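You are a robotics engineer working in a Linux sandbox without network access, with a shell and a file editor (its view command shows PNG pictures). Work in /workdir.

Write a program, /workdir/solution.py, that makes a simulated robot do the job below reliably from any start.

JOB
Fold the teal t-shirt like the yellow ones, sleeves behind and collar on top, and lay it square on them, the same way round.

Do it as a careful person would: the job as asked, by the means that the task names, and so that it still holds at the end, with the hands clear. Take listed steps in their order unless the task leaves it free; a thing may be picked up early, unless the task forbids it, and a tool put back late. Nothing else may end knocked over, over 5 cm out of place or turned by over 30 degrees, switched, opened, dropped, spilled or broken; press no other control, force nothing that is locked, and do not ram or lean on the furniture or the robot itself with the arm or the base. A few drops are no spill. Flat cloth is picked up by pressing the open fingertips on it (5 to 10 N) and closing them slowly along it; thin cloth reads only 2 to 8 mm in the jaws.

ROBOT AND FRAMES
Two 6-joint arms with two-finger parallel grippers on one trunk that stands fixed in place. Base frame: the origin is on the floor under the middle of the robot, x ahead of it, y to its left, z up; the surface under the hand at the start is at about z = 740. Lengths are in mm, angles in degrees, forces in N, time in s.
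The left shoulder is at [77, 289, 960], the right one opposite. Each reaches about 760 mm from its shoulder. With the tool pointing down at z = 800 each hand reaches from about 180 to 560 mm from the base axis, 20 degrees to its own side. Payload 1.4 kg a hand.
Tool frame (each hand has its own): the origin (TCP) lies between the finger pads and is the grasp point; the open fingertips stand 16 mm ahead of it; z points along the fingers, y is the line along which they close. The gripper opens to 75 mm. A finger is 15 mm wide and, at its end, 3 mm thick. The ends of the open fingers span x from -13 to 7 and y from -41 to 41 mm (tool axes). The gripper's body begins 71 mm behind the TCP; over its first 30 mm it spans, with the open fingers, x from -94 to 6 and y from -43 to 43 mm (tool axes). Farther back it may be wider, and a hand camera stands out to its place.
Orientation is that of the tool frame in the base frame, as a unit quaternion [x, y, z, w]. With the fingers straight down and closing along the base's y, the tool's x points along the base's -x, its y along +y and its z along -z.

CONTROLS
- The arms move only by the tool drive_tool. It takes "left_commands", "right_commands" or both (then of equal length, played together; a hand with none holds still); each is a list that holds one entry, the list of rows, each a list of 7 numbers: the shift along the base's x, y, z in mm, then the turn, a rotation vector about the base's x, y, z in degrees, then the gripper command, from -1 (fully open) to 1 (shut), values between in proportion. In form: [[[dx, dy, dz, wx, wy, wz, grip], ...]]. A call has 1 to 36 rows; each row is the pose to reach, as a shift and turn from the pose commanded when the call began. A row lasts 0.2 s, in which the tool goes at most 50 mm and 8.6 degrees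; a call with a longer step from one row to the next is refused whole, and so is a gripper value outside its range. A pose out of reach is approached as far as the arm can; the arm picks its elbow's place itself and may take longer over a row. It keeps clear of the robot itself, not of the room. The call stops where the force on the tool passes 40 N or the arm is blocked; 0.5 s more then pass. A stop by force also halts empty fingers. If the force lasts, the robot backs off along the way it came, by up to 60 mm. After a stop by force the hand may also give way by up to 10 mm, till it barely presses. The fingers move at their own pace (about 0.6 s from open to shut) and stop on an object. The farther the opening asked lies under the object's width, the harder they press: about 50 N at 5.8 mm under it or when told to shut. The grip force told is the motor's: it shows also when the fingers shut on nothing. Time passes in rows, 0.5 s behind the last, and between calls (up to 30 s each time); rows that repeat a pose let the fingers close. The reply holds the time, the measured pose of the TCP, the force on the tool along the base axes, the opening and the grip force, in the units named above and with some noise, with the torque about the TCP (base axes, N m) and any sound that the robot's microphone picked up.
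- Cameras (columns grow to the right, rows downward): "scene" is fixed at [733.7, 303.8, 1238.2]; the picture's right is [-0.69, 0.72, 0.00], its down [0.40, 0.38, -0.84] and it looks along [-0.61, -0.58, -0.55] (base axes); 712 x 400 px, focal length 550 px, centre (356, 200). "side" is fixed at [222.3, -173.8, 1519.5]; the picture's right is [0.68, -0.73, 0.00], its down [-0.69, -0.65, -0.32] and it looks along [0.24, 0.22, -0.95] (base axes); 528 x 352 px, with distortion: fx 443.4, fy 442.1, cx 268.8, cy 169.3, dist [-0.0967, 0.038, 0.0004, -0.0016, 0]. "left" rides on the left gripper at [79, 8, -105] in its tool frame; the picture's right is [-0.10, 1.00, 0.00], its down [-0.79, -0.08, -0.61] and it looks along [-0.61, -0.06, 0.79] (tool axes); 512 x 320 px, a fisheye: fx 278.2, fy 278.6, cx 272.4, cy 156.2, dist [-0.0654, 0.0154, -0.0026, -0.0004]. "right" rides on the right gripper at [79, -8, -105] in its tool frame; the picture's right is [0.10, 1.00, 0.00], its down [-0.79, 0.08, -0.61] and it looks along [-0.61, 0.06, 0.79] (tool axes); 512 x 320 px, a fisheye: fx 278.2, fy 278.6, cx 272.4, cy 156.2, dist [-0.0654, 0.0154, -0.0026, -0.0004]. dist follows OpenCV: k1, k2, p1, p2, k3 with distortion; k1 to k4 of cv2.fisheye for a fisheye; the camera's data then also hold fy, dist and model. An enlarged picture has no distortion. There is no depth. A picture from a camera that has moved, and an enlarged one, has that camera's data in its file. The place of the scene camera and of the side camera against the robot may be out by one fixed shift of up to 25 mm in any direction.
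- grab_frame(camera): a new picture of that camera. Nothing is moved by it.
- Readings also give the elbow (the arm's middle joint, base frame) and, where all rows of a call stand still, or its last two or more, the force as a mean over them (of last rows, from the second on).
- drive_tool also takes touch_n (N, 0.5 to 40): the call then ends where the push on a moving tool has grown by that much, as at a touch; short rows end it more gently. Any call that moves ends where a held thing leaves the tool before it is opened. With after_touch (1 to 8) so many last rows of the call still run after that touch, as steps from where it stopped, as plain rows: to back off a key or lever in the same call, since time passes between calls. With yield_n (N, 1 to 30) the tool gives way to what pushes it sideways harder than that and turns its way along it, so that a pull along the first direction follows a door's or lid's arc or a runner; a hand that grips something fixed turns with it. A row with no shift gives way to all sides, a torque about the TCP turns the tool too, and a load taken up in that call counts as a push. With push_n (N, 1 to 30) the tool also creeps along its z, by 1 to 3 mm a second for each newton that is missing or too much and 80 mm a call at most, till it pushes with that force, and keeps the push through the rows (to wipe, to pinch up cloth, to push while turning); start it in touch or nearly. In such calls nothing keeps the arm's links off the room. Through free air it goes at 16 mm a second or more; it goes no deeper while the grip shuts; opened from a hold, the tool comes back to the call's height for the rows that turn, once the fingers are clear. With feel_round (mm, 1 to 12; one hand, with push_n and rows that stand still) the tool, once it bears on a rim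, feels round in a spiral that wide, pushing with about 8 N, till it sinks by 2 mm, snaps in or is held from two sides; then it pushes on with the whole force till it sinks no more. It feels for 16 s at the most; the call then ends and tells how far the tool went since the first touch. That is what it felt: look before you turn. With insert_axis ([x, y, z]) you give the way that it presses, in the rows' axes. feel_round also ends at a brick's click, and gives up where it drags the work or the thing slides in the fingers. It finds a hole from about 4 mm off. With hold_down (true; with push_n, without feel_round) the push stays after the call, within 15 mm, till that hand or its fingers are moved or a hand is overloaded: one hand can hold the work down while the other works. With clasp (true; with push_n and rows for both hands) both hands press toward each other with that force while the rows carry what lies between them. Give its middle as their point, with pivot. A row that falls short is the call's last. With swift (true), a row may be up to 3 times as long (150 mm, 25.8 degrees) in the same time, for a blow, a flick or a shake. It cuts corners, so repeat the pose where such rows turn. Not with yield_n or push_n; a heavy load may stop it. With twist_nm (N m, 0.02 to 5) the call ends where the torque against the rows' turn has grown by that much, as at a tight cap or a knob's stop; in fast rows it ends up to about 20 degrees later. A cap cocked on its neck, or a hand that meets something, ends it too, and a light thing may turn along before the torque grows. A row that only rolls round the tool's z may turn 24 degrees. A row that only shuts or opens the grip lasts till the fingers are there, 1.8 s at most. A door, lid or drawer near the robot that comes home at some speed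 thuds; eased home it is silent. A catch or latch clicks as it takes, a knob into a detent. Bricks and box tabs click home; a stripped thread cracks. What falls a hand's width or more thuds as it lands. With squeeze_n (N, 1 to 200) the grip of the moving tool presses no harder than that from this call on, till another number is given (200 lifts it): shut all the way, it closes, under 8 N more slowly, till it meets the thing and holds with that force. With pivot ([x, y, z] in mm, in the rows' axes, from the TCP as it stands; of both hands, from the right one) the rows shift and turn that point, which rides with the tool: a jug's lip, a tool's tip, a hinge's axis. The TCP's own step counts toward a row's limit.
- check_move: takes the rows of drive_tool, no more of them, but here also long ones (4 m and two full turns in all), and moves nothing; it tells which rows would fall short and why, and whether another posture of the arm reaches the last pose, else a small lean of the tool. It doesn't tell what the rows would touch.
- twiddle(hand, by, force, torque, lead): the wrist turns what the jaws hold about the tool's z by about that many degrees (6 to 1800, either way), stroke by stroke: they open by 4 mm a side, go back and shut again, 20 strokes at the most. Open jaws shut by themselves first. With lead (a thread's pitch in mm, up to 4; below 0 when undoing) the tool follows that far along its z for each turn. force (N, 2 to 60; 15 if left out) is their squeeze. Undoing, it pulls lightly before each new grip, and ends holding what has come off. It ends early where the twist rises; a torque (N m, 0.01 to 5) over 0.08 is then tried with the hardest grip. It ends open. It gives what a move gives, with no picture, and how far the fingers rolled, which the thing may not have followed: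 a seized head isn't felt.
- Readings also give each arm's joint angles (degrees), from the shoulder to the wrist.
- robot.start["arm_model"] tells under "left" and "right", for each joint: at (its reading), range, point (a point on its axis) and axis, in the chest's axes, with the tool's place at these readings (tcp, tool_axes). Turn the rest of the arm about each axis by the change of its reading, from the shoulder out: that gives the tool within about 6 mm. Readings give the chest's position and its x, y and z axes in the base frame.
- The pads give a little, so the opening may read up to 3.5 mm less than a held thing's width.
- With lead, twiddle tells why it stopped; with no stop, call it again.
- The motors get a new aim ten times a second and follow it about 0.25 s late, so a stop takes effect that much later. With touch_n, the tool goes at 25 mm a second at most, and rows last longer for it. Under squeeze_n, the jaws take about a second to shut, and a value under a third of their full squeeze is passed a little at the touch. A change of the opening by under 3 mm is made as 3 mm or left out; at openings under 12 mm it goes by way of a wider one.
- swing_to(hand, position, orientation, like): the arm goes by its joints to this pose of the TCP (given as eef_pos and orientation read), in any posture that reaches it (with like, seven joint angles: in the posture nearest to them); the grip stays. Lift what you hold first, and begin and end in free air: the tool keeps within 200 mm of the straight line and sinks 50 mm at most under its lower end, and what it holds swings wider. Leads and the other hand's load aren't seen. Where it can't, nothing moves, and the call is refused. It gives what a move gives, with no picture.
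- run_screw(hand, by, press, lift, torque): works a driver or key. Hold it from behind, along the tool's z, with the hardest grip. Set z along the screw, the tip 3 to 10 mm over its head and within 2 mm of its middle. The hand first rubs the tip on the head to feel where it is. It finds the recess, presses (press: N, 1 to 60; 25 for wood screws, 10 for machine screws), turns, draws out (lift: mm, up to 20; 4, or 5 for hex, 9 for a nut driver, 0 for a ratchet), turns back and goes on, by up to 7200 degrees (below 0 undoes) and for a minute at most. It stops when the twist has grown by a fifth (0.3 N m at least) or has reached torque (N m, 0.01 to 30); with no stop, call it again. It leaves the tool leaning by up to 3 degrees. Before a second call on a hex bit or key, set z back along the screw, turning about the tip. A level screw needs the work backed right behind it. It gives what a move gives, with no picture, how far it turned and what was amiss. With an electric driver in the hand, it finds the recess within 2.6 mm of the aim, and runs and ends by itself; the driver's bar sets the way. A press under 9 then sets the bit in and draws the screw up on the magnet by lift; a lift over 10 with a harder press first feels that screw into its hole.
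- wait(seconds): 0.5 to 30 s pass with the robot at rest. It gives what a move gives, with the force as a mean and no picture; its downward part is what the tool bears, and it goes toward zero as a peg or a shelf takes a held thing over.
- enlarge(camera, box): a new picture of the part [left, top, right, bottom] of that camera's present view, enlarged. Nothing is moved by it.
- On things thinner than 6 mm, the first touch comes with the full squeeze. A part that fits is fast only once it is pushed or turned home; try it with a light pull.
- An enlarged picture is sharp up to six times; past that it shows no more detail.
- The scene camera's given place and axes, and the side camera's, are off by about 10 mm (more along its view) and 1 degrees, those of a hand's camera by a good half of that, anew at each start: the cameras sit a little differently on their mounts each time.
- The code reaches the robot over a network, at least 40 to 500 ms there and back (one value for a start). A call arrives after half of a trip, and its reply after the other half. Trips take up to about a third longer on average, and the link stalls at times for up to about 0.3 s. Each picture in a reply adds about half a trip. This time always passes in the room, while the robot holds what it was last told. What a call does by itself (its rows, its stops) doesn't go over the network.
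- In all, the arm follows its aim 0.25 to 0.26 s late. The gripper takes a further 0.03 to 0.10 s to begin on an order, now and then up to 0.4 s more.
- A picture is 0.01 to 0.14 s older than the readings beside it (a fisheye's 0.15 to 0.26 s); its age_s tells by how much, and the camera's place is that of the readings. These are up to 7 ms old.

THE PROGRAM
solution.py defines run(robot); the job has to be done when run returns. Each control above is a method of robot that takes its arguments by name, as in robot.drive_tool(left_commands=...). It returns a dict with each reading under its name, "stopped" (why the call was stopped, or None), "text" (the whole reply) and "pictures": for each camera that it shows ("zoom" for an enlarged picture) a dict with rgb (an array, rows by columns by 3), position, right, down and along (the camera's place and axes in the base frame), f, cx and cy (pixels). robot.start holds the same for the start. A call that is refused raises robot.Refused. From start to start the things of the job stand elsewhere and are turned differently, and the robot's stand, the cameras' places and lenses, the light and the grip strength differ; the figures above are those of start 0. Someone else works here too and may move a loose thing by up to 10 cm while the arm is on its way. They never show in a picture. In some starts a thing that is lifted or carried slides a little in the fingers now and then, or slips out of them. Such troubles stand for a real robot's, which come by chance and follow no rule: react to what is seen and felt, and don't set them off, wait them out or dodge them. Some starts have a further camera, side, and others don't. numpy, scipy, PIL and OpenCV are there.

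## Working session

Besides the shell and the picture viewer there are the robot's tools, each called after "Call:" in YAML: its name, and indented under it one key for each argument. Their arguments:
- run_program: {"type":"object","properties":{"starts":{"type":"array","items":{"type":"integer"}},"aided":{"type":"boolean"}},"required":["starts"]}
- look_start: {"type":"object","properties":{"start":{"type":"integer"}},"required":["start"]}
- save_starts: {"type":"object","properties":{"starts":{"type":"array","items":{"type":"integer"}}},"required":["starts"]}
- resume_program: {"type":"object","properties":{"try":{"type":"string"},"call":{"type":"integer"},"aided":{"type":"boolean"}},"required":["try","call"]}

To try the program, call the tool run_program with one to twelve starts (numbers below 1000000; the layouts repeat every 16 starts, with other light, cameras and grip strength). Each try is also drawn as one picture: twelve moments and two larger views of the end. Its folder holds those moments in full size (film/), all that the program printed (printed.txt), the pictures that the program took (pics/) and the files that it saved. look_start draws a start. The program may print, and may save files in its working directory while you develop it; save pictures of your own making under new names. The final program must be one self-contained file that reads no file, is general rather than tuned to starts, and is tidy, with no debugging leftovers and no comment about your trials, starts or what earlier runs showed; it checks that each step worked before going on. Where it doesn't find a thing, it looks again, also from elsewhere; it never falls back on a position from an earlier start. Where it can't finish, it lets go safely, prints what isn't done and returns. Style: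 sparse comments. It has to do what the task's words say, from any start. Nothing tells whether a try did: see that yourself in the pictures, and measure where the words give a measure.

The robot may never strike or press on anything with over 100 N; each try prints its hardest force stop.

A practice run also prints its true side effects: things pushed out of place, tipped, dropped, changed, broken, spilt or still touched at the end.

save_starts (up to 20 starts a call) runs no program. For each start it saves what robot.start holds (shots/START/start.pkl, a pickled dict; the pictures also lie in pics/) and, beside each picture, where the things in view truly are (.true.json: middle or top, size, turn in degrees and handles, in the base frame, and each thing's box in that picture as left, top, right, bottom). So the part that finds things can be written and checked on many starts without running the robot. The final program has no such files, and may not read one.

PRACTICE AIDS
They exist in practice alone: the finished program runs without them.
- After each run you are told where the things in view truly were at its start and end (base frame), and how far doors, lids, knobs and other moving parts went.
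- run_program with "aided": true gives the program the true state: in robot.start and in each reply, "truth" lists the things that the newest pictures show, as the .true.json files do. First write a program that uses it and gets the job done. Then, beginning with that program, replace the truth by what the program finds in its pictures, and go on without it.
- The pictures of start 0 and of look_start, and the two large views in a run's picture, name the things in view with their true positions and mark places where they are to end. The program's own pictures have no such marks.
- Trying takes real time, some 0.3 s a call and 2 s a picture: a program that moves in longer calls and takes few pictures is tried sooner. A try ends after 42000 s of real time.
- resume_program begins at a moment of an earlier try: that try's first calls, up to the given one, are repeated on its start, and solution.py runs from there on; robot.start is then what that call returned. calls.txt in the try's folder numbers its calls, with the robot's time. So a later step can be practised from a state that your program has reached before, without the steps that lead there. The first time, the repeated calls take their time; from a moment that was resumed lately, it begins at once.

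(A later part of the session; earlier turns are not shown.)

View /tmp/m14.png

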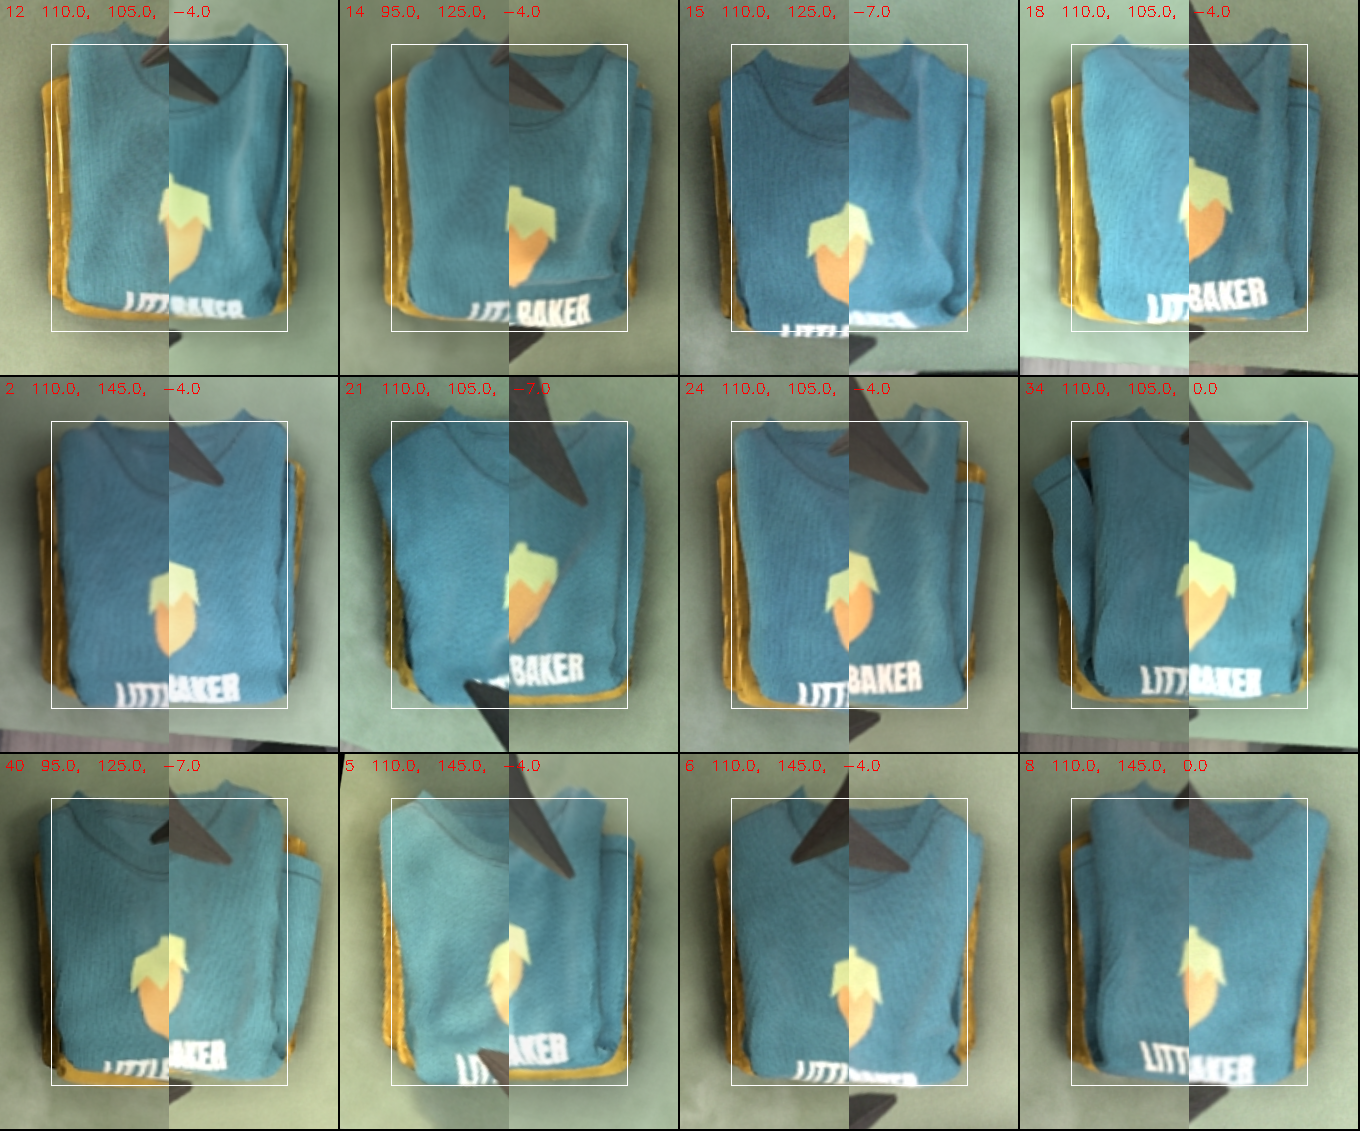

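View /tmp/m15.png

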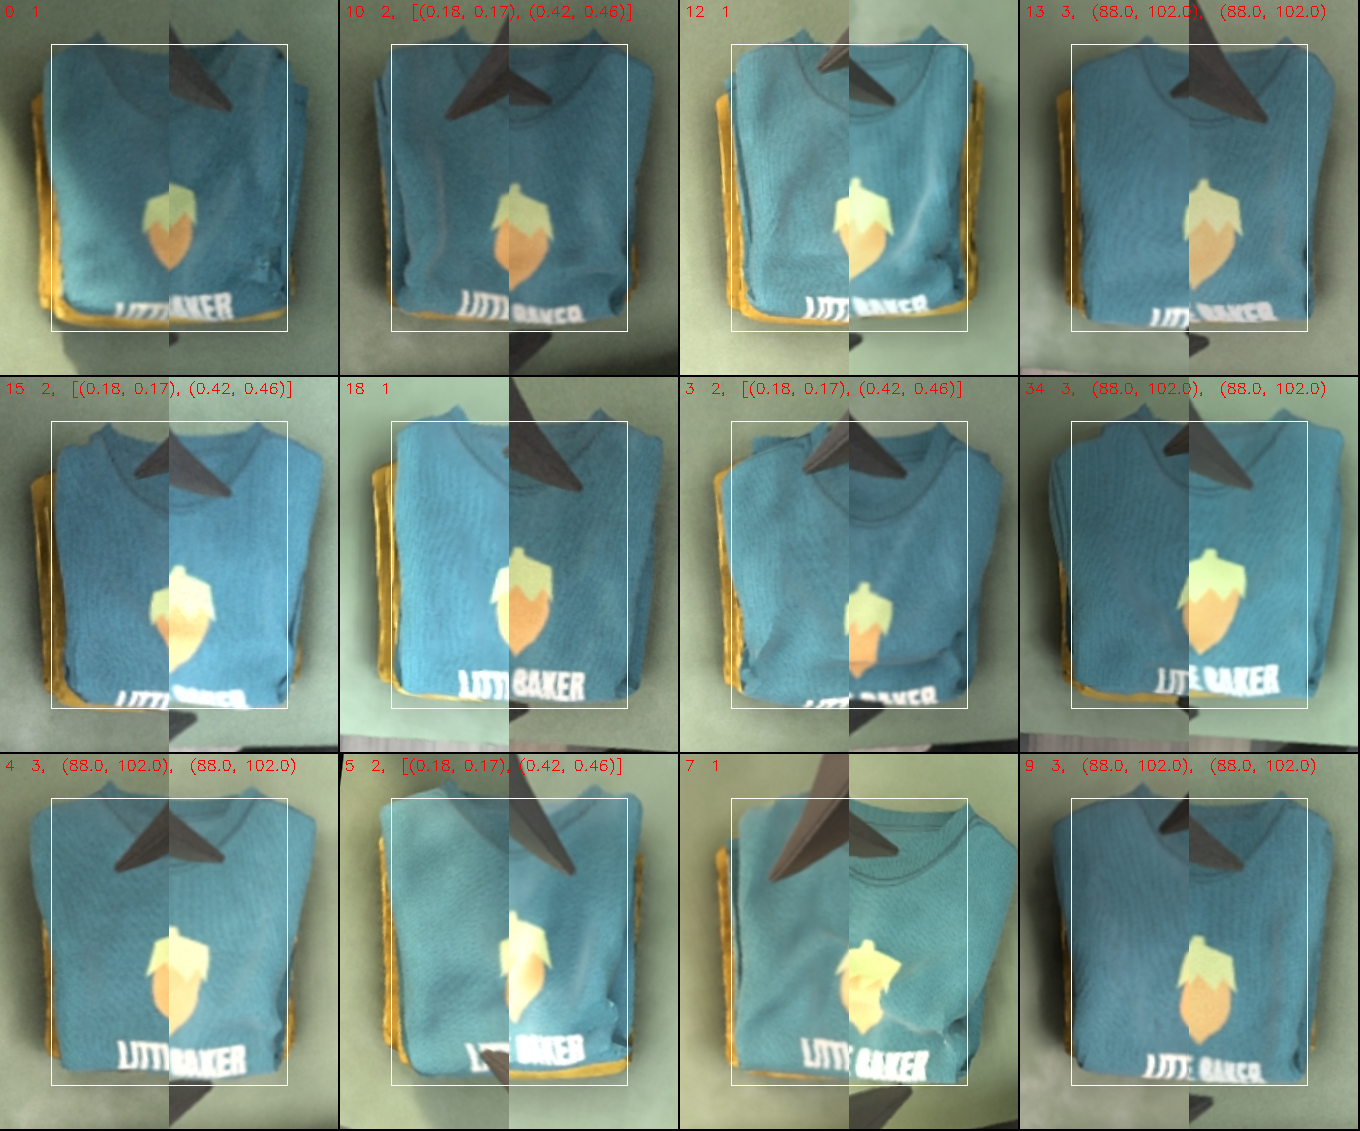

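```bash
cd /workdir/dev; diff src_014/d_job.py src/d_job.py; OMP_NUM_THREADS=1 python3 t_g.py 014; OMP_NUM_THREADS=1 python3 t_g.py 015
```

```text
2d1
< NEAR_FOLD, FAR_FOLD = 88.0, 92.0
3a3,4
> NEAR_FOLD, FAR_FOLD = (84.0, 96.0), (86.0, 98.0)
> RISE = [(0.12, 0.2), (0.22, 0.46), (0.48, 0.76)]
5,7c6,8
< CROSS_FOLD, CROSS_GRIP, CROSS_JAWS, CROSS_SKEW = 218.0, 62.0, 65.0, -4.0
< CARRY_OUT, CARRY_BACK = 110.0, 105.0
< LAY_END = -87.0
---
> CROSS_FOLD, CROSS_GRIP, CROSS_JAWS, CROSS_SKEW = 218.0, 62.0, 65.0, -2.5
> CARRY_OUT, CARRY_BACK = 110.0, 145.0
> LAY_END = -85.0
13a15,19
> def fold_line(ends, u):
>     """How far from the middle a side fold lies at u, given that at the hem's grip and at the shoulder's."""
>     return np.interp(u, sorted(FOLD_GRIPS.values()), ends)
> 
> 
205c211
<     def fold_spots(self, v):
---
>     def fold_spots(self, ends, side):
207,209c213,215
<             return both(lambda hand: self.level(
<                 hand, shirt.frame(FOLD_GRIPS[hand], v, CLOTH),
<                 hand_axes(shirt.frame.yaw - 90 - 90 * SIDE[hand]), FOLD_JAWS))
---
>             return {hand: self.level(hand, shirt.frame(u, side * fold_line(ends, u), CLOTH),
>                                      hand_axes(shirt.frame.yaw - 90 - 90 * SIDE[hand]), FOLD_JAWS)
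>                     for hand, u in FOLD_GRIPS.items()}
213,214c219,220
<     def fold(self, frame, course):
<         """Carries the pinched line along (v, height, lean), so that the flap trails in under the shirt."""
---
>     def fold(self, frame, course, pace):
>         """Carries the pinched line along course(u), a list of v, height and lean."""
216,218c222,224
<             tool = hand_axes(frame.yaw - 90 - 90 * SIDE[hand])
<             return [Stop(frame(FOLD_GRIPS[hand] + 3 * SIDE[hand], v, height), spin(frame.axes[:, 0] * lean) @ tool)
<                     for v, height, lean in course]
---
>             u, tool = FOLD_GRIPS[hand], hand_axes(frame.yaw - 90 - 90 * SIDE[hand])
>             return [Stop(frame(u + 3 * SIDE[hand], v, height), spin(frame.axes[:, 0] * lean) @ tool)
>                     for v, height, lean in course(u)]
220c226
<         self.go(both(path), 24)
---
>         self.go(both(path), pace)
223d228
<         self.let_go()
226,231c231,243
<         self.pinch(self.fold_spots(NEAR_FOLD), -UP)
<         frame = Frame(295 + NEAR_FOLD, self.shirt.middle().place[1], 90).moved(-MIDDLE)
<         lifted = frame.local(self.shirt.frame(MIDDLE, NEAR_FOLD))[1] - 15
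<         self.fold(frame, [(lifted, 35, 0)] + [(NEAR_FOLD - back, height, -30) for back, height in
<                                               [(155, 170), (125, 125), (70, 70), (27, 27), (0, 12)]])
<         self.shirt = Shirt(frame, [[NEAR_FOLD] * 3, [Shirt.OPEN] * 3])
---
>         """Lifts the near side till its sleeve hangs free, then lays it down so that the flap trails in under it."""
>         self.pinch(self.fold_spots(NEAR_FOLD, 1), -UP)
>         frame = Frame(295 + np.mean(NEAR_FOLD), self.shirt.middle().place[1], 90).moved(-MIDDLE)
> 
>         def rise(u):
>             v = fold_line(NEAR_FOLD, u)
>             return [(frame.local(self.shirt.frame(u, v))[1] - 15, 35, 0), (v - 250, 188, -30)]
> 
>         self.fold(frame, rise, 24)
>         self.fold(frame, lambda u: [(fold_line(NEAR_FOLD, u) - back, height, -30)
>                                     for back, height in [(205, 160), (25, 28), (0, 12)]], 24)
>         self.let_go()
>         self.shirt = Shirt(frame, [fold_line(NEAR_FOLD, Shirt.STATIONS), [Shirt.OPEN] * 3])
235,238c247,260
<         self.pinch(self.fold_spots(-FAR_FOLD), self.shirt.frame.axes[:, 1] * FOLD_JAWS / 2)
<         course = [(32, 30, 0), (74, 80, 0), (159, 170, 0), (124, 140, 0), (59, 70, 6), (16, 27, 8), (2, 12, 8)]
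<         self.fold(self.shirt.frame, [(back - FAR_FOLD, height, lean) for back, height, lean in course])
<         self.shirt = Shirt(self.shirt.frame, [self.shirt.edges[0], [FAR_FOLD] * 3])
---
>         """Stands the shirt up over its near fold, then lays it back so that the far flap trails in under it."""
>         self.pinch(self.fold_spots(FAR_FOLD, -1), self.shirt.frame.axes[:, 1] * FOLD_JAWS / 2)
> 
>         def in_widths(*places):
>             def course(u):
>                 far, width = fold_line(FAR_FOLD, u), fold_line(FAR_FOLD, u) + fold_line(NEAR_FOLD, u) - 5
>                 return [(back * width - far, height * width, lean) for back, height, lean in places]
> 
>             return course
> 
>         self.fold(self.shirt.frame, in_widths(*[(*r, 0) for r in RISE], (0.91, 0.97, 0)), 24)
>         self.fold(self.shirt.frame, in_widths((0.71, 0.8, 0), (0.34, 0.4, 6), (0.09, 0.155, 8), (0.01, 0.068, 8)), 24)
>         self.let_go()
>         self.shirt = Shirt(self.shirt.frame, [self.shirt.edges[0], fold_line(FAR_FOLD, Shirt.STATIONS)])
260,264c282,284
<         course = [(end.moved(280), CARRY_BACK, 40), (end.moved(220), CARRY_BACK, 35), (end.moved(165), CARRY_BACK, 35), (end.moved(110), CARRY_BACK, 35),
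<                   (end.moved(55), 0.4 * (top + 20) + 0.6 * CARRY_BACK, lean + 5)]
<         for c in course:
<             self.carry([c], 20)
<         self.carry([(end.moved(15), top + 35, lean + 3), (end, top + 24, lean)], 20)
---
>         self.carry([(end.moved(280), CARRY_BACK, 40), (end.moved(220), CARRY_BACK, 35)], 18)
>         self.carry([(end.moved(110), CARRY_BACK, 35), (end.moved(55), top + 70, lean + 5),
>                     (end.moved(15), top + 35, lean + 3), (end, top + 24, lean)], 14)
12  | dn -6 L 87, 85, 79 hem  38,-160 slL 336, -53, 1 z20 | dn-14 L 83, 83, 82 R 97, 89, 94 hem  40, -11 slL 350,   4,12 slR 353,  62, 5 z24 | dn-23 L 72, 84, 80 R 81, 90, 94 hem  26,   6 slL 350,   6,12 slR 352,  63, 5 z26
14  | dn -1 L 91, 90, 87 hem  43,-165 slL 347, -26, 6 z24 | dn -8 L 89, 87, 80 R 97, 88, 90 hem  45, -16 slL 346, -21, 1 slR 356,  37, 5 z26 | dn-21 L 87, 82, 72 R 87, 97, 97 hem  47,  -2 slL 345, -24, 1 slR 355,  36, 5 z23
15  | dn-25 L 79, 69, 66 hem  35,-154 slL 337, -14, 1 z20 | dn -1 L 84, 76, 74 R 98,103, 97 hem  24, -37 slL 341, -13, 1 slR 357,  39, 5 z26 | dn-21 L 78, 72, 56 R 95,107,102 hem  29, -13 slL 343, -11, 1 slR 357,  33, 5 z26
18  | dn-10 L 91, 84, 77 hem  41,-156 slL 335, -39, 1 z20 | dn-16 L 87, 80, 64 R 93, 88, 87 hem  45,   3 slL 339,  36,13 slR 359,  22,15 z30 | dn-11 L 86, 81, 74 R 83, 86, 75 hem  27,  -2 slL 337,  28, 9 slR 356,  14,13 z27
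2   | dn -0 L 90, 85, 79 hem  49,-165 slL 336, -64, 1 z21 | dn  0 L 87, 91, 83 R 93, 83, 93 hem  25, -19 slL 342,   7,11 slR 360,  67, 5 z30 | dn -5 L 87, 93, 87 R 91, 84, 84 hem  19, -18 slL 342,   5, 9 slR 359,  66, 5 z29
21  | dn-14 L 88, 85, 80 hem  43,-152 slL 358, -26, 7 z31 | dn-19 L 91, 88, 82 R101, 90,116 hem  58, -10 slL 364,  -4, 1 slR 369,  67, 7 z29 | dn -7 L 93,104,108 R 95, 81, 84 hem  44, -20 slL 364,  -6, 1 slR 365,  65, 5 z25
24  | dn-14 L 91, 81, 74 hem  38,-161 slL 344, -34, 1 z18 | dn -5 L 85, 81, 72 R 88, 90,102 hem  33, -27 slL 347, -29, 1 slR 360,  47, 5 z26 | dn  1 L 73, 88, 79 R 89, 85, 77 hem   0, -36 slL 348, -35, 1 slR 357,  41, 5 z26
34  | dn  2 L 95, 84, 83 hem 100,-166 slL 333, -38, 1 z30 | dn -5 L102, 77, 74 R107,102,101 hem 114, -50 slL 329, -32, 7 slR 352,  53, 5 z30 | dn -5 L 87, 85, 81 R 93, 94, 84 hem  77, -45 slL 327, -34, 6 slR 351,  51, 5 z29
40  | dn-15 L 92, 79, 71 hem  45,-154 slL 343, -39, 1 z20 | dn  4 L 88, 87, 79 R 89, 97,106 hem  28, -28 slL 344, -44, 1 slR 368,  40, 5 z28 | dn -3 L 84, 94, 81 R 89, 93, 90 hem  14, -24 slL 342, -43, 1 slR 369,  41, 5 z27
5   | dn -6 L 86, 84, 80 hem  30,-160 slL 334, -41, 1 z18 | dn-16 L 84, 80, 66 R104, 90, 92 hem  39, -22 slL 345,  21,13 slR 352,  18,16 z30 | dn -7 L 81, 81, 78 R101, 88, 77 hem  19, -30 slL 347,  14,11 slR 353,  12,14 z28
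6   | dn -4 L 88, 86, 77 hem  30,-163 slL 344, -50, 1 z24 | dn  3 L 84, 91, 94 R 88, 87, 88 hem  20, -18 slL 352, -46, 2 slR 355,  59, 6 z25 | dn-13 L 82, 91, 88 R 77, 89, 89 hem  26,  -1 slL 351, -45, 2 slR 356,  61, 6 z25
8   | dn  4 L 91, 87, 87 hem  23,-171 slL 333, -46, 1 z19 | dn  5 L 81, 86, 89 R 87, 82, 93 hem  14, -15 slL 334, -45, 1 slR 362,  43, 4 z24 | dn -1 L 79, 88, 88 R 85, 83, 84 hem   5, -13 slL 334, -46, 1 slR 360,  42, 5 z24
0   | dn-17 L 82, 76, 87 hem  57,-156 slL 345, -64, 1 z22 | dn -1 L 86, 90, 89 R 85, 98,103 hem  52, -12 slL 347, -56, 1 slR 368,  40, 5 z25 | dn -3 L 94, 84, 87 R 84, 99,102 hem  39, -16 slL 348, -57, 1 slR 368,  38, 5 z24
10  | dn -6 L 78, 86, 97 hem  27,-156 slL 364, -32, 1 z28 | dn -2 L 94, 95,103 R 93, 92, 98 hem  47, -21 slL 360, -29, 1 slR 357,  61, 5 z23 | dn-11 L 85, 99,103 R 85, 93, 89 hem  34, -10 slL 357, -28, 1 slR 358,  63, 5 z21
12  | dn -9 L 82, 87, 92 hem  33,-156 slL 358, -45, 1 z20 | dn -4 L 84, 87, 90 R 90, 84, 88 hem  36, -16 slL 360, -46, 1 slR 356,  67, 5 z24 | dn-13 L 83, 90, 91 R 80, 82, 86 hem  28,   1 slL 357, -45, 1 slR 357,  69, 5 z22
13  | dn -9 L 91, 94, 98 hem  58,-156 slL 353, -20, 9 z21 | dn  0 L 94,102,108 R 87, 88, 91 hem  56, -15 slL 355, -21, 2 slR 364,  65, 5 z24 | dn -2 L 93,108,111 R 78, 88, 79 hem  47, -13 slL 353, -22, 2 slR 363,  63, 5 z25
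15  | dn-15 L 77, 77, 74 hem  26,-159 slL 349, -67, 1 z22 | dn  3 L 85, 81, 83 R 90, 95,105 hem  33, -19 slL 351, -63, 1 slR 370,  49, 5 z25 | dn -5 L 77, 81, 85 R 80, 97, 95 hem  20, -21 slL 352, -64, 2 slR 369,  49, 5 z28
18  | dn-13 L 83, 86, 80 hem  39,-153 slL 339, -30, 1 z20 | dn  2 L 87, 97, 91 R 91,100,105 hem  33, -22 slL 334, -23, 1 slR 369,  38, 5 z22 | dn -6 L 90,102, 90 R 86,100, 96 hem  37, -14 slL 333, -21, 1 slR 371,  39, 5 z21
3   | dn-13 L 86, 87, 84 hem  59,-154 slL 339, -42, 1 z26 | dn-14 L 85, 88, 81 R 97, 95,109 hem  74,  -1 slL 339, -31, 1 slR 363,  68, 5 z29 | dn-36 L 84, 83, 69 R 84,106,114 hem  82,  22 slL 335, -27, 1 slR 366,  72, 5 z25
34  | dn-14 L 83, 95, 93 hem  61,-152 slL 342, -28, 1 z25 | dn  1 L 96,107,102 R 99, 97,110 hem  69, -22 slL 338, -12, 1 slR 367,  45, 6 z26 | dn -8 L108,113,108 R 92, 93, 95 hem  80, -20 slL 340, -11, 1 slR 363,  47, 6 z23
4   | dn -0 L 89, 92,101 hem  31,-163 slL 356, -34, 1 z21 | dn  1 L 87,100,110 R 83, 89, 98 hem  33, -17 slL 361, -22, 1 slR 368,  36, 5 z26 | dn -5 L 76,101,113 R 70, 89, 96 hem  15,  -6 slL 361, -23, 1 slR 363,  38, 5 z29
5   | dn-10 L 81, 86, 91 hem  30,-155 slL 354, -47, 3 z23 | dn -1 L 89,100,101 R 93, 87, 96 hem  36, -16 slL 353, -30, 1 slR 366,  64, 6 z24 | dn -4 L 91,101,105 R 85, 90, 90 hem  37, -12 slL 353, -33, 1 slR 365,  61, 5 z23
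7   | dn -3 L 90, 96, 95 hem  51,-159 slL 350, -39, 1 z25 | dn -1 L104,106,103 R 82, 87, 97 hem  58, -17 slL 348, -27, 1 slR 360,  59, 5 z22 | dn -3 L105,108,109 R 78, 88, 91 hem  52, -14 slL 348, -29, 1 slR 359,  58, 5 z21
9   | dn -0 L 93, 98, 98 hem  43,-166 slL 351, -32, 1 z22 | dn  3 L 99,109,107 R 96, 93,101 hem  55, -24 slL 351, -18, 1 slR 358,  40, 5 z23 | dn -1 L 99,113,108 R 82, 93, 93 hem  50, -20 slL 350, -20, 1 slR 357,  40, 5 z21
```

```bash
cd /workdir/dev; cat ../runs/015_start7/log.txt | cut -c1-330
```

```text
start 7 0.0 {'G': 1}
[1] survey<run rows=6 t=2.6 real=6 | l [328, 190, 840] e=[-2, 0, 0] F=[1, 1, 3] w=75.0 | r [328, -111, 839] e=[-2, 0, -1] F=[0, 1, 2] w=75.0  
[4] survey<run rows=10 t=6.6 real=15 | l [350, 169, 834] e=[0, 0, -1] F=[5, -3, 0] w=75.0 | r [349, -89, 835] e=[-1, 1, 0] F=[5, 4, -1] w=75.0  
[7] survey<run rows=15 t=11.6 real=27 | l [563, 159, 833] e=[3, 0, 3] F=[-10, 2, 0] w=75.0 | r [561, -79, 834] e=[1, 1, 4] F=[-12, -4, -1] w=75.0  
[10] survey<run rows=9 t=15.4 real=36 | l [450, 189, 833] e=[0, -1, -2] F=[6, -2, -2] w=75.0 | r [448, -109, 831] e=[-2, 1, -4] F=[6, 4, -1] w=75.0  
[13] survey<run rows=5 t=18.3 real=44 | l [299, 167, 851] e=[-1, -3, 1] F=[5, -3, 0] w=75.0 | r [297, -85, 851] e=[-3, 6, 1] F=[5, 4, -1] w=75.0  
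[16] survey<run rows=6 t=21.5 real=51 | l [403, 219, 962] e=[3, -1, 3] F=[-6, 1, -2] w=75.0 | r [403, -140, 962] e=[3, 0, 2] F=[-7, -3, -4] w=75.0  
   SURVEY shirt hem=[189.  88.] yaw=-0.4 mid=[418.  86.] -0.4 edges=[[300, 300, 300], [300, 300, 300]] match=0.89 pile [ 303. -249.] -2.2 lower=[ 7.  5. -3.] upper=None match=0.98 [[0.2, 0.2, 0.7, 0.0, -0.1, 6.5, 0.3, 1.3, 1.1, 0.7, 0.1, 0.2, -2.7, 2.2, -5.5], [0.4, -0.0, 0.6, -2.4, 1.8, 4.1, -0.3, -1.3, 0.0, -0.7, 0.1, -0.1, 2.
      TRUTH {"centre":[424,85,742],"top_z":748,"own_corners":[[193,252,742],[193,-81,742],[539,-167,743],[539,337,743]],"lies_open":1,"neck":[627,85,742]} pile (306.0, -248.0, -3.0) (316.0, -248.0, -5.0)
[19] hover<hover_over_shirt rows=17 t=32.0 real=82 | l [530, 199, 832] e=[1, -2, 3] F=[-12, 2, -1] w=75.0 | r [296, -28, 829] e=[-1, -1, 0] F=[2, 0, 2] w=75.0  
      hover shirt hem=[188.  91.] yaw=-0.5 mid=[417.  89.] -0.5 edges=[[300, 300, 300], [300, 300, 300]] match=0.99
[22] press<slide rows=7 t=35.3 real=129 | l [527, 200, 744] e=[-2, -1, 1] F=[-4, 1, 9] w=75.0 | r [292, -27, 746] e=[-5, 0, 3] F=[-2, -3, 10] w=75.0  
[23] slide<bring_shirt rows=30 t=42.3 real=434 | l [350, 228, 806] e=[8, 0, 2] F=[-1, 2, -2] w=75.0 | r [591, 6, 803] e=[2, 1, -1] F=[-1, -1, -3] w=75.0  
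[24] find<find_shirt rows=20 t=47.4 real=446 | l [430, 306, 959] e=[0, 0, -1] F=[2, -1, -3] w=75.0 | r [431, -63, 959] e=[1, 1, -1] F=[3, 2, -1] w=75.0  
   FOUND the open shirt shirt hem=[467. -99.] yaw=91.0 mid=[463. 130.] 91.0 edges=[[300, 300, 300], [300, 300, 300]] match=0.95
      TRUTH {"centre":[461,134,742],"top_z":747,"own_corners":[[302,-99,742],[634,-85,742],[709,245,742],[207,244,742]],"lies_open":1,"neck":[457,333,742]} pile (306.0, -248.0, -3.0) (316.0, -248.0, -5.0)
[27] hover<hover_over_shirt rows=6 t=50.6 real=457 | l [362, 302, 828] e=[-3, 1, -1] F=[5, 0, -1] w=47.5 | r [381, -72, 829] e=[-2, -2, 0] F=[2, -1, 2] w=48.0  
      hover shirt hem=[ 466. -100.] yaw=91.1 mid=[462. 129.] 91.1 edges=[[300, 300, 300], [300, 300, 300]] match=0.76
[30] press<pinch rows=8 t=54.3 real=501 | l [359, 304, 745] e=[-5, 2, 2] F=[-2, -1, 11] w=47.5 | r [379, -72, 746] e=[-4, -2, 3] F=[-2, -1, 8] w=48.0  
[31] pinch<fold_near_side rows=6 t=62.2 real=811 | l [364, 305, 745] e=[0, 4, 3] F=[-2, 0, 10] w=3.8 | r [380, -71, 746] e=[-2, 0, 4] F=[-1, -1, 8] w=3.5  
[32] fold<fold_near_side rows=12 t=65.5 real=927 | l [536, 305, 924] e=[-3, -1, -4] F=[-5, 0, -2] w=3.5 | r [548, -68, 930] e=[-3, 4, 2] F=[-10, -6, -2] w=3.5  
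      scene pic 34
      TRUTH {"centre":[557,139,824],"top_z":937,"own_corners":[[544,-90,881],[617,-91,743],[697,254,742],[508,263,793]],"lies_open":0.34,"neck":[537,336,847]} pile (306.0, -248.0, -3.0) (316.0, -248.0, -5.0)
[35] fold<fold_near_side rows=15 t=70.4 real=1065 | l [289, 307, 750] e=[0, 1, -2] F=[1, 1, 5] w=3.5 | r [302, -71, 754] e=[1, 1, 2] F=[3, 0, 4] w=3.5  
      scene pic 37
      TRUTH {"centre":[405,139,745],"top_z":764,"own_corners":[[333,-93,742],[543,-87,753],[625,259,743],[413,254,741]],"lies_open":0.79,"neck":[370,339,742]} pile (306.0, -248.0, -3.0) (316.0, -248.0, -5.0)
[38] let_go<fold_near_side rows=6 t=73.7 real=1158 | l [290, 299, 858] e=[19, -7, 10] F=[0, 2, -2] w=24.5 | r [286, -60, 850] e=[5, 12, 3] F=[1, -1, -1] w=25.5  
[39] find<find_shirt rows=6 t=75.8 real=1163 | l [356, 314, 958] e=[6, -1, -1] F=[-6, 1, -3] w=74.5 | r [356, -53, 961] e=[6, 2, 1] F=[-6, -6, -4] w=75.0  
   FOUND the shirt with one side folded shirt hem=[382. -95.] yaw=91.8 mid=[375. 133.] 91.8 edges=[[90, 96, 95], [300, 300, 300]] match=0.99
      TRUTH {"centre":[405,139,745],"top_z":765,"own_corners":[[333,-90,742],[543,-87,753],[625,259,743],[413,254,741]],"lies_open":0.8,"neck":[371,339,742]} pile (306.0, -248.0, -3.0) (316.0, -248.0, -5.0)
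[42] hover<hover_over_shirt rows=6 t=79.1 real=1173 | l [469, 306, 829] e=[1, -3, 0] F=[-7, 0, 1] w=47.5 | r [468, -65, 829] e=[1, -2, 0] F=[-11, -6, -2] w=48.0  
      hover shirt hem=[379. -93.] yaw=90.8 mid=[376. 136.] 90.8 edges=[[103, 103, 103], [300, 300, 300]] match=0.89
[45] press<pinch rows=7 t=82.5 real=1216 | l [466, 308, 744] e=[-1, -1, 1] F=[2, -1, 10] w=47.5 | r [464, -66, 746] e=[-3, -3, 3] F=[-1, 0, 8] w=48.0  
[46] pinch<fold_far_side rows=6 t=84.5 real=1286 | l [454, 307, 746] e=[11, -1, 3] F=[6, -1, 1] w=3.2 | r [454, -62, 747] e=[11, 1, 4] F=[7, 3, 3] w=3.8  
[47] fold<fold_far_side rows=13 t=88.0 real=1390 | l [300, 305, 924] e=[4, -2, 1] F=[4, 0, 0] w=3.2 | r [319, -67, 899] e=[2, 3, -1] F=[5, 4, 1] w=3.8  
      scene pic 49
      TRUTH {"centre":[311,143,820],"top_z":938,"own_corners":[[336,-83,742],[334,-85,835],[328,270,774],[422,253,742]],"lies_open":0.26,"neck":[296,338,852]} pile (306.0, -248.0, -3.0) (316.0, -248.0, -5.0)
[50] fold<fold_far_side rows=12 t=92.7 real=1527 | l [469, 310, 755] e=[3, -3, 2] F=[-8, 0, 2] w=3.2 | r [460, -69, 749] e=[-5, -3, -2] F=[-7, -3, 2] w=3.8  
      scene pic 52
      TRUTH {"centre":[390,142,747],"top_z":769,"own_corners":[[341,-85,742],[422,-85,741],[341,263,745],[427,252,741]],"lies_open":0.53,"neck":[400,340,742]} pile (306.0, -248.0, -3.0) (316.0, -248.0, -5.0)
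[53] let_go<fold_far_side rows=6 t=95.9 real=1622 | l [478, 312, 852] e=[7, 0, 0] F=[-1, 0, -2] w=25.2 | r [473, -64, 849] e=[3, 2, -2] F=[-2, 0, -1] w=24.8  
[54] find<find_shirt rows=6 t=98.0 real=1629 | l [341, 322, 963] e=[2, 4, 3] F=[3, 2, 2] w=74.8 | r [337, -50, 958] e=[-2, 2, -2] F=[6, 5, 3] w=75.0  
   FOUND the shirt with both sides folded shirt hem=[398. -96.] yaw=89.9 mid=[391. 133.] 88.7 edges=[[104, 106, 103], [82, 87, 97]] match=0.94
      TRUTH {"centre":[390,142,746],"top_z":762,"own_corners":[[341,-85,742],[416,-83,742],[341,263,745],[427,251,741]],"lies_open":0.55,"neck":[400,339,742]} pile (306.0, -248.0, -3.0) (316.0, -248.0, -5.0)
[57] hover<hover_over_shirt rows=20 t=104.1 real=1644 | l [351, 244, 831] e=[-1, -1, -1] F=[0, 0, 2] w=74.8 | r [433, -12, 836] e=[1, 1, 4] F=[-11, -8, -1] w=75.0  
      hover shirt hem=[ 404. -101.] yaw=90.6 mid=[391. 128.] 88.5 edges=[[112, 114, 105], [74, 86, 98]] match=0.97
[60] press<slide rows=7 t=107.5 real=1690 | l [345, 242, 748] e=[-7, -2, 2] F=[-2, 0, 10] w=74.5 | r [430, -13, 749] e=[-2, 0, 3] F=[-3, 0, 7] w=75.0  
[61] slide<bring_shirt rows=29 t=114.4 real=1920 | l [574, 179, 804] e=[0, 1, -3] F=[12, -2, 1] w=74.8 | r [313, 105, 806] e=[4, 3, -1] F=[0, -1, -2] w=75.0  
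[62] find<find_shirt rows=17 t=118.7 real=1930 | l [425, 273, 958] e=[0, -1, -2] F=[7, -2, 1] w=74.8 | r [425, 22, 956] e=[0, 1, -4] F=[7, 6, 2] w=75.0  
   FOUND the narrowed shirt shirt hem=[233. 122.] yaw=0.7 mid=[462. 136.] 0.1 edges=[[105, 108, 109], [78, 88, 91]] match=0.88
      TRUTH {"centre":[468,130,746],"top_z":761,"own_corners":[[241,171,742],[244,105,742],[586,181,745],[576,94,741]],"lies_open":0.56,"neck":[664,124,742]} pile (306.0, -248.0, -3.0) (316.0, -248.0, -5.0)
[65] park_left<fetch_pile rows=4 t=121.6 real=1939 | l [327, 301, 951] e=[-3, 1, 1] F=[2, 0, 3] w=74.8  
[66] find<find_pile rows=13 t=125.1 real=1947 | r [290, -258, 976] e=[0, 1, 1] F=[5, 1, 2] w=75.0  
   FOUND the yellow pile pile [ 302. -250.] -3.1 lower=[ 7.  5. -3.] upper=None match=1.00
      TRUTH {"centre":[468,130,746],"top_z":761,"own_corners":[[241,171,742],[244,105,742],[586,181,745],[576,94,741]],"lies_open":0.56,"neck":[664,124,742]} pile (306.0, -248.0, -3.0) (316.0, -248.0, -5.0)
   PUSH 1.0 {'turn': -9}
[68] hover<push rows=14 t=129.8 real=1959 | r [241, -373, 873] e=[-2, 1, -2] F=[-1, 1, 2] w=54.0  
      hover pile [ 297. -252.] -2.7 lower=[ 7.  5. -3.] upper=None match=1.00
[70] push<push rows=9 t=133.2 real=1969 | r [243, -367, 752] e=[0, 0, 0] F=[2, -3, -1] w=54.0  
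[71] push<push rows=9 t=136.0 real=1980 | r [235, -336, 751] e=[3, -3, -1] F=[-2, 4, 1] w=54.0  
[72] push<push rows=4 t=137.7 real=1983 | r [244, -342, 881] e=[13, -9, -1] F=[0, 0, -1] w=54.0  
[73] find<find_pile rows=15 t=141.7 real=1995 | r [291, -234, 974] e=[1, 0, -1] F=[-5, -2, -3] w=75.0  
   FOUND the yellow pile pile [ 307. -229.] -11.5 lower=[ 7.  4. -3.] upper=None match=1.00
      TRUTH {"centre":[468,130,746],"top_z":761,"own_corners":[[241,171,742],[244,105,742],[586,181,745],[576,94,741]],"lies_open":0.56,"neck":[664,124,742]} pile (310.0, -226.0, -13.0) (318.0, -232.0, -13.0)
   PUSH 1.0 {'length': 128}
[75] hover<push rows=17 t=146.5 real=2009 | r [280, -352, 876] e=[1, 0, 1] F=[4, -1, 2] w=75.0  
      hover pile [ 307. -229.] -12.7 lower=[ 7.  4. -3.] upper=None match=1.00
[77] push<push rows=9 t=149.8 real=2019 | r [279, -346, 751] e=[-1, -1, -1] F=[1, -2, 0] w=75.0  
[78] push<push rows=13 t=153.3 real=2036 | r [304, -222, 750] e=[-2, -1, -2] F=[4, 0, -3] w=75.0  
[79] push<push rows=4 t=154.9 real=2040 | r [318, -222, 885] e=[13, -1, 3] F=[-1, 2, -3] w=75.0  
[80] find<find_pile rows=16 t=158.9 real=2051 | r [291, -112, 975] e=[1, 1, 0] F=[-5, -4, -4] w=75.0  
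   FOUND the yellow pile pile [ 338. -107.] -11.9 lower=[ 7.  4. -3.] upper=None match=1.00
      TRUTH {"centre":[468,130,746],"top_z":761,"own_corners":[[241,171,742],[244,105,742],[586,181,745],[576,94,741]],"lies_open":0.56,"neck":[664,124,742]} pile (339.0, -107.0, -13.0) (347.0, -113.0, -13.0)
[82] hover<hover_over_shirt rows=14 t=163.2 real=2065 | l [455, 198, 834] e=[2, 1, 1] F=[-7, 2, -1] w=65.8 | r [449, 73, 834] e=[1, -1, 1] F=[-10, -8, -1] w=66.0  
      hover shirt hem=[225. 116.] yaw=1.6 mid=[453. 134.] 0.7 edges=[[106, 104, 114], [68, 94, 88]] match=0.56
[85] press<pinch rows=7 t=166.5 real=2115 | l [447, 198, 749] e=[-6, 0, 2] F=[-4, 2, 10] w=64.5 | r [447, 75, 752] e=[-1, 1, 5] F=[3, 2, 10] w=65.0  
[86] pinch<lay_on_pile rows=6 t=168.6 real=2207 | l [456, 195, 750] e=[0, -2, 3] F=[-6, 0, 5] w=7.0 | r [452, 78, 754] e=[1, 4, 7] F=[-5, -3, 5] w=7.5  
[87] carry<lay_on_pile rows=24 t=174.3 real=2456 | l [635, -116, 856] e=[1, -1, 6] F=[-11, 9, 0] w=6.5 | r [599, -242, 841] e=[-4, -1, -9] F=[7, 1, -2] w=7.2  
[88] carry<lay_on_pile rows=10 t=177.2 real=2551 | l [486, -78, 881] e=[3, 0, -4] F=[6, -5, 0] w=6.5 | r [456, -206, 888] e=[4, -1, 3] F=[5, 1, -2] w=7.2  
[89] carry<lay_on_pile rows=19 t=182.1 real=2734 | l [276, -29, 809] e=[6, -3, 3] F=[1, 1, 4] w=6.5 | r [242, -154, 806] e=[3, -1, 0] F=[2, -1, 3] w=7.2  
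[90] let_go<lay_on_pile rows=6 t=184.1 real=2790 | l [275, -18, 907] e=[7, -9, 5] F=[-1, 0, -2] w=35.5 | r [240, -161, 908] e=[10, 7, 6] F=[-1, 1, -2] w=35.2  
[91] check_stack<run rows=7 t=186.4 real=2795 | l [304, 15, 960] e=[1, -3, 0] F=[-7, 8, -5] w=75.0 | r [302, -230, 958] e=[0, 2, -2] F=[-5, 0, -2] w=75.0  
   STACK pile [ 338. -107.] -11.9 lower=[ 7.  4. -3.] upper=[ 3. -4. -3.] match=0.70
      scene pic 95
      TRUTH {"centre":[331,-115,792],"top_z":823,"own_corners":[[430,-77,791],[407,-164,792],[404,-115,789],[376,-150,790]],"lies_open":0.31,"neck":[434,-163,783]} pile (339.0, -107.0, -13.0) (347.0, -113.0, -13.0)
[96] park_left<return_pile rows=7 t=190.7 real=2807 | l [331, 300, 952] e=[1, 0, 2] F=[5, 0, 2] w=75.0  
   PUSH -1.0 {'length': 118}
[97] hover<push rows=8 t=193.2 real=2813 | r [362, 20, 875] e=[1, 3, 0] F=[-8, -10, -2] w=75.0  
      hover pile [ 330. -101.] -12.2 lower=[ 7.  4. -3.] upper=[ 3. -4. -3.] match=1.00
[99] push<push rows=9 t=196.5 real=2820 | r [356, 11, 749] e=[-4, 1, -3] F=[6, 10, -1] w=75.0  
[100] push<push rows=13 t=199.9 real=2878 | r [340, -99, 754] e=[5, 5, 2] F=[-4, -4, 1] w=75.0  
[101] push<push rows=4 t=201.7 real=2882 | r [341, -98, 880] e=[5, 5, -2] F=[0, -1, -2] w=75.0  
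[102] find<find_pile rows=13 t=205.2 real=2889 | r [290, -232, 977] e=[0, 0, 2] F=[5, 2, 2] w=75.0  
   FOUND the yellow pile pile [ 318. -230.] -17.5 lower=[ 7.  4. -3.] upper=[ 3. -4. -3.] match=0.88
      TRUTH {"centre":[313,-234,792],"top_z":822,"own_corners":[[411,-191,791],[391,-280,792],[386,-230,789],[360,-267,790]],"lies_open":0.31,"neck":[419,-277,783]} pile (322.0, -225.0, -10.0) (330.0, -233.0, -10.0)
   PUSH -1.0 {'turn': 14}
[104] hover<push rows=13 t=209.7 real=2900 | r [306, -92, 875] e=[0, 2, 0] F=[-5, -6, 0] w=54.0  
      hover pile [ 316. -221.] -9.3 lower=[ 7.  4. -3.] upper=[ 3. -4. -3.] match=1.00
[106] find<find_pile rows=13 t=213.9 real=2910 | r [290, -240, 976] e=[0, 0, 1] F=[5, 2, 2] w=73.2  
   FOUND the yellow pile pile [ 317. -230.] -18.0 lower=[ 7.  4. -3.] upper=[ 3. -4. -3.] match=0.88
      TRUTH {"centre":[313,-234,792],"top_z":822,"own_corners":[[411,-191,791],[391,-280,792],[386,-230,789],[360,-267,790]],"lies_open":0.31,"neck":[419,-277,783]} pile (322.0, -225.0, -10.0) (330.0, -233.0, -10.0)
[108] hover<push rows=13 t=218.0 real=2921 | r [306, -93, 875] e=[0, 1, 0] F=[-4, -6, -1] w=56.5  
      hover pile [ 318. -220.] -9.1 lower=[ 7.  4. -3.] upper=[ 3. -4. -3.] match=1.00
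[110] find<find_pile rows=13 t=222.0 real=2930 | r [289, -241, 976] e=[-1, 0, 1] F=[4, 2, 1] w=73.5  
   FOUND the yellow pile pile [ 317. -231.] -18.3 lower=[ 7.  4. -3.] upper=[ 3. -4. -3.] match=0.89
      TRUTH {"centre":[313,-234,792],"top_z":822,"own_corners":[[411,-191,791],[391,-280,792],[386,-230,789],[360,-267,790]],"lies_open":0.31,"neck":[419,-277,783]} pile (322.0, -225.0, -10.0) (330.0, -233.0, -10.0)
[112] hover<push rows=13 t=226.1 real=2938 | r [306, -94, 874] e=[-2, 1, -1] F=[-5, -4, 0] w=55.5  
      hover pile [ 316. -221.] -9.4 lower=[ 7.  4. -3.] upper=[ 3. -4. -3.] match=1.00
[114] push<push rows=9 t=229.4 real=2945 | r [302, -102, 749] e=[-3, -1, -3] F=[4, 6, -3] w=55.5  
[115] push<push rows=9 t=232.1 real=2973 | r [271, -145, 751] e=[3, 5, -1] F=[-2, -4, 2] w=55.5  
[116] push<push rows=4 t=233.8 real=2976 | r [274, -141, 880] e=[7, 8, -2] F=[0, 0, -1] w=55.5  
[117] find<find_pile rows=13 t=237.2 real=2983 | r [290, -284, 975] e=[0, 1, 0] F=[-1, 0, -4] w=75.0  
   FOUND the yellow pile pile [ 316. -280.] -6.2 lower=[ 7.  4. -3.] upper=[ 3. -4. -3.] match=0.93
      TRUTH {"centre":[313,-283,792],"top_z":822,"own_corners":[[400,-221,791],[399,-311,792],[384,-264,789],[366,-306,790]],"lies_open":0.31,"neck":[425,-303,783]} pile (320.0, -272.0, 2.0) (331.0, -270.0, 1.0)
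      TRUTH {"centre":[313,-283,792],"top_z":822,"own_corners":[[400,-221,791],[399,-311,792],[384,-264,789],[366,-306,790]],"lies_open":0.31,"neck":[425,-303,783]} pile (320.0, -272.0, 2.0) (331.0, -270.0, 1.0)
```

```bash
cd /workdir/dev; cat dry.py; grep -n "plate" -r *.py | head
```

```text
import sys, pickle, json, glob, numpy as np, importlib.util
from scipy.spatial.transform import Rotation as Rot
sys.path.insert(0,'/workdir/dev')
import lib1
def seg(a,b,r):
    n=max(2,int(np.linalg.norm(b-a)/15)); return np.c_[np.linspace(a,b,n),np.full(n,r)]
def body(arm,q):
    p,R,P,A=arm.fk(q); T=lambda *v:p+R@np.array(v,float)
    return {'upper':seg(P[1],P[2],45),'fore':seg(P[2],P[3],38),'wrist':np.vstack([seg(P[3],P[4],38),seg(P[4],P[5],35),seg(P[5],T(-44,0,-90),33),seg(P[4],P[4]-25*A[4],38)]),
     'grip':np.vstack([seg(T(x,-30,-86),T(x,30,-86),17) for x in(-80,-44,-8)]+[seg(T(-3,0,-70),T(-3,0,0),12)]),'cam':seg(T(-20,0,-125),T(88,0,-115),16)}
import os; GAP=int(os.environ.get('GAP',15))
class Fake:
    class Refused(Exception): pass
    def __init__(s,i):
        s.start=pickle.load(open(f'/workdir/shots/{i}/start.pkl','rb')); th={}
        for f in sorted(glob.glob(f'/workdir/shots/{i}/pics/*.true.json')):
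            for t in json.load(open(f))['things']: th[(t['name'],tuple(t['centre']))]=t
        s.start['truth']=list(th.values()); s.st=dict(s.start)
        s.arm={h:lib1.Arm(s.start['arm_model'][h],np.array([0,0,960.])) for h in lib1.HS}
        for a in s.arm.values(): a.rng=a.rng+[-3,3]; a.rng[2,0]=5
        s.q={h:s.arm[h].at.copy() for h in lib1.HS}
        s.c={h:(np.array(s.st[h+'_eef_pos']),Rot.from_quat(s.st[h+'_orientation'])) for h in lib1.HS}
    def drive_tool(s,left_commands=None,right_commands=None,**kw):
        cm={h:np.array(c[0]) for h,c in(('left',left_commands),('right',right_commands)) if c}
        n=len(next(iter(cm.values()))); assert n<=36; worst=(1e9,); err=0; low=1e9; plate=1e9
        for c in cm.values():
            d=np.diff(np.vstack([np.zeros(7),c]),axis=0); assert np.linalg.norm(d[:,:3],axis=1).max()<=(150 if kw.get('swift') else 50)
        for i in range(n):
            for h,c in cm.items():
                s.q[h],e=s.arm[h].ik(s.c[h][0]+c[i,:3],Rot.from_rotvec(c[i,3:6],degrees=True)*s.c[h][1],s.q[h]); err=max(err,e)
            B={h:body(s.arm[h],s.q[h]) for h in lib1.HS}
            for a,u in B['left'].items():
                for b,v in B['right'].items():
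                    d=(np.linalg.norm(u[:,None,:3]-v[None,:,:3],axis=2)-u[:,None,3]-v[None,:,3]).min(); worst=min(worst,(round(d),a,b,i))
            for h in B:
                u=np.vstack([B[h]['cam'],B[h]['wrist']]); low=min(low,(u[:,2]-u[:,3]).min()-740)
                plate=min(plate,(np.maximum(u[:,0]-165,u[:,2]-850)-u[:,3]).min())
        for h,c in cm.items():
            p=s.c[h][0]+c[-1,:3]; R=Rot.from_rotvec(c[-1,3:6],degrees=True)*s.c[h][1]
            s.st[h+'_eef_pos']=p.tolist(); s.st[h+'_orientation']=R.as_quat().tolist(); s.st[h+'_gripper_width']=max(4,37.5*(1-c[-1,6]))
            s.c[h]=(p-[0,0,10*('push_n' in kw)],R)
        s.st['t']=round(s.st['t']+0.2*n+0.8,1)
        if err>3 or worst[0]<GAP or plate<8 or low<10: print(f'DRY t={s.st["t"]} rows={n} ikerr={err:.0f} gap={worst} low={low:.0f} plate={plate:.0f} qL={s.q["left"].round()} qR={s.q["right"].round()}')
        return {k:v for k,v in s.st.items()}
    def grab_frame(s,camera): s.st['t']+=0.4; return dict(s.st)
    def wait(s,seconds): s.st['t']+=seconds; return dict(s.st)
if __name__=='__main__':
    sp=importlib.util.spec_from_file_location('sol','/workdir/solution.py'); m=importlib.util.module_from_spec(sp); sp.loader.exec_module(m)
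    m.Bot.log=lambda s,tag:print('     ',tag,end=' ^\n') if 0 else None
    for i in sys.argv[1:]: print('== start',i); f=Fake(int(i)); m.run(f); print('   total',round(f.st['t']))
dry.py:25:        n=len(next(iter(cm.values()))); assert n<=36; worst=(1e9,); err=0; low=1e9; plate=1e9
dry.py:37:                plate=min(plate,(np.maximum(u[:,0]-165,u[:,2]-850)-u[:,3]).min())
dry.py:43:        if err>3 or worst[0]<GAP or plate<8 or low<10: print(f'DRY t={s.st["t"]} rows={n} ikerr={err:.0f} gap={worst} low={low:.0f} plate={plate:.0f} qL={s.q["left"].round()} qR={s.q["right"].round()}')
dry2.py:1:"""Kinematic dry run with perfect perception: reach, arm-arm gap, plate gap."""
t_e.py:5:    worst=(1e9,); plate=1e9
t_e.py:10:            u=np.vstack([b[h]['cam'],b[h]['wrist']]); plate=min(plate,(np.maximum(u[:,0]-165,u[:,2]-850)-u[:,3]).min())
t_e.py:13:    return worst,round(plate)
```

```bash
cd /workdir; ls runs/015_start7 runs/015_start7/film; ls runs/015_start7/pics | tail -30; cat runs/015_start7/printed.txt | head -20
```

```text
runs/015_start7:
calls.txt
film
film.png
log.txt
pics
printed.txt
solution.py
views.pkl

runs/015_start7/film:
00_0s.png
01_18s.png
02_47s.png
03_66s.png
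04_82s.png
05_93s.png
06_104s.png
07_130s.png
08_155s.png
09_184s.png
10_214s.png
11_239s.png
104_right.json
104_right.png
114_left.json
114_left.png
115_right.json
115_right.png
116_scene.json
116_scene.png
117_right.json
117_right.png
120_right.json
120_right.png
126_right.json
126_right.png
128_right.json
128_right.png
131_right.json
131_right.png
133_right.json
133_right.png
135_right.json
135_right.png
138_right.json
138_right.png
143_right.json
143_right.png
144_scene.json
144_scene.png
145_right.json
145_right.png
```

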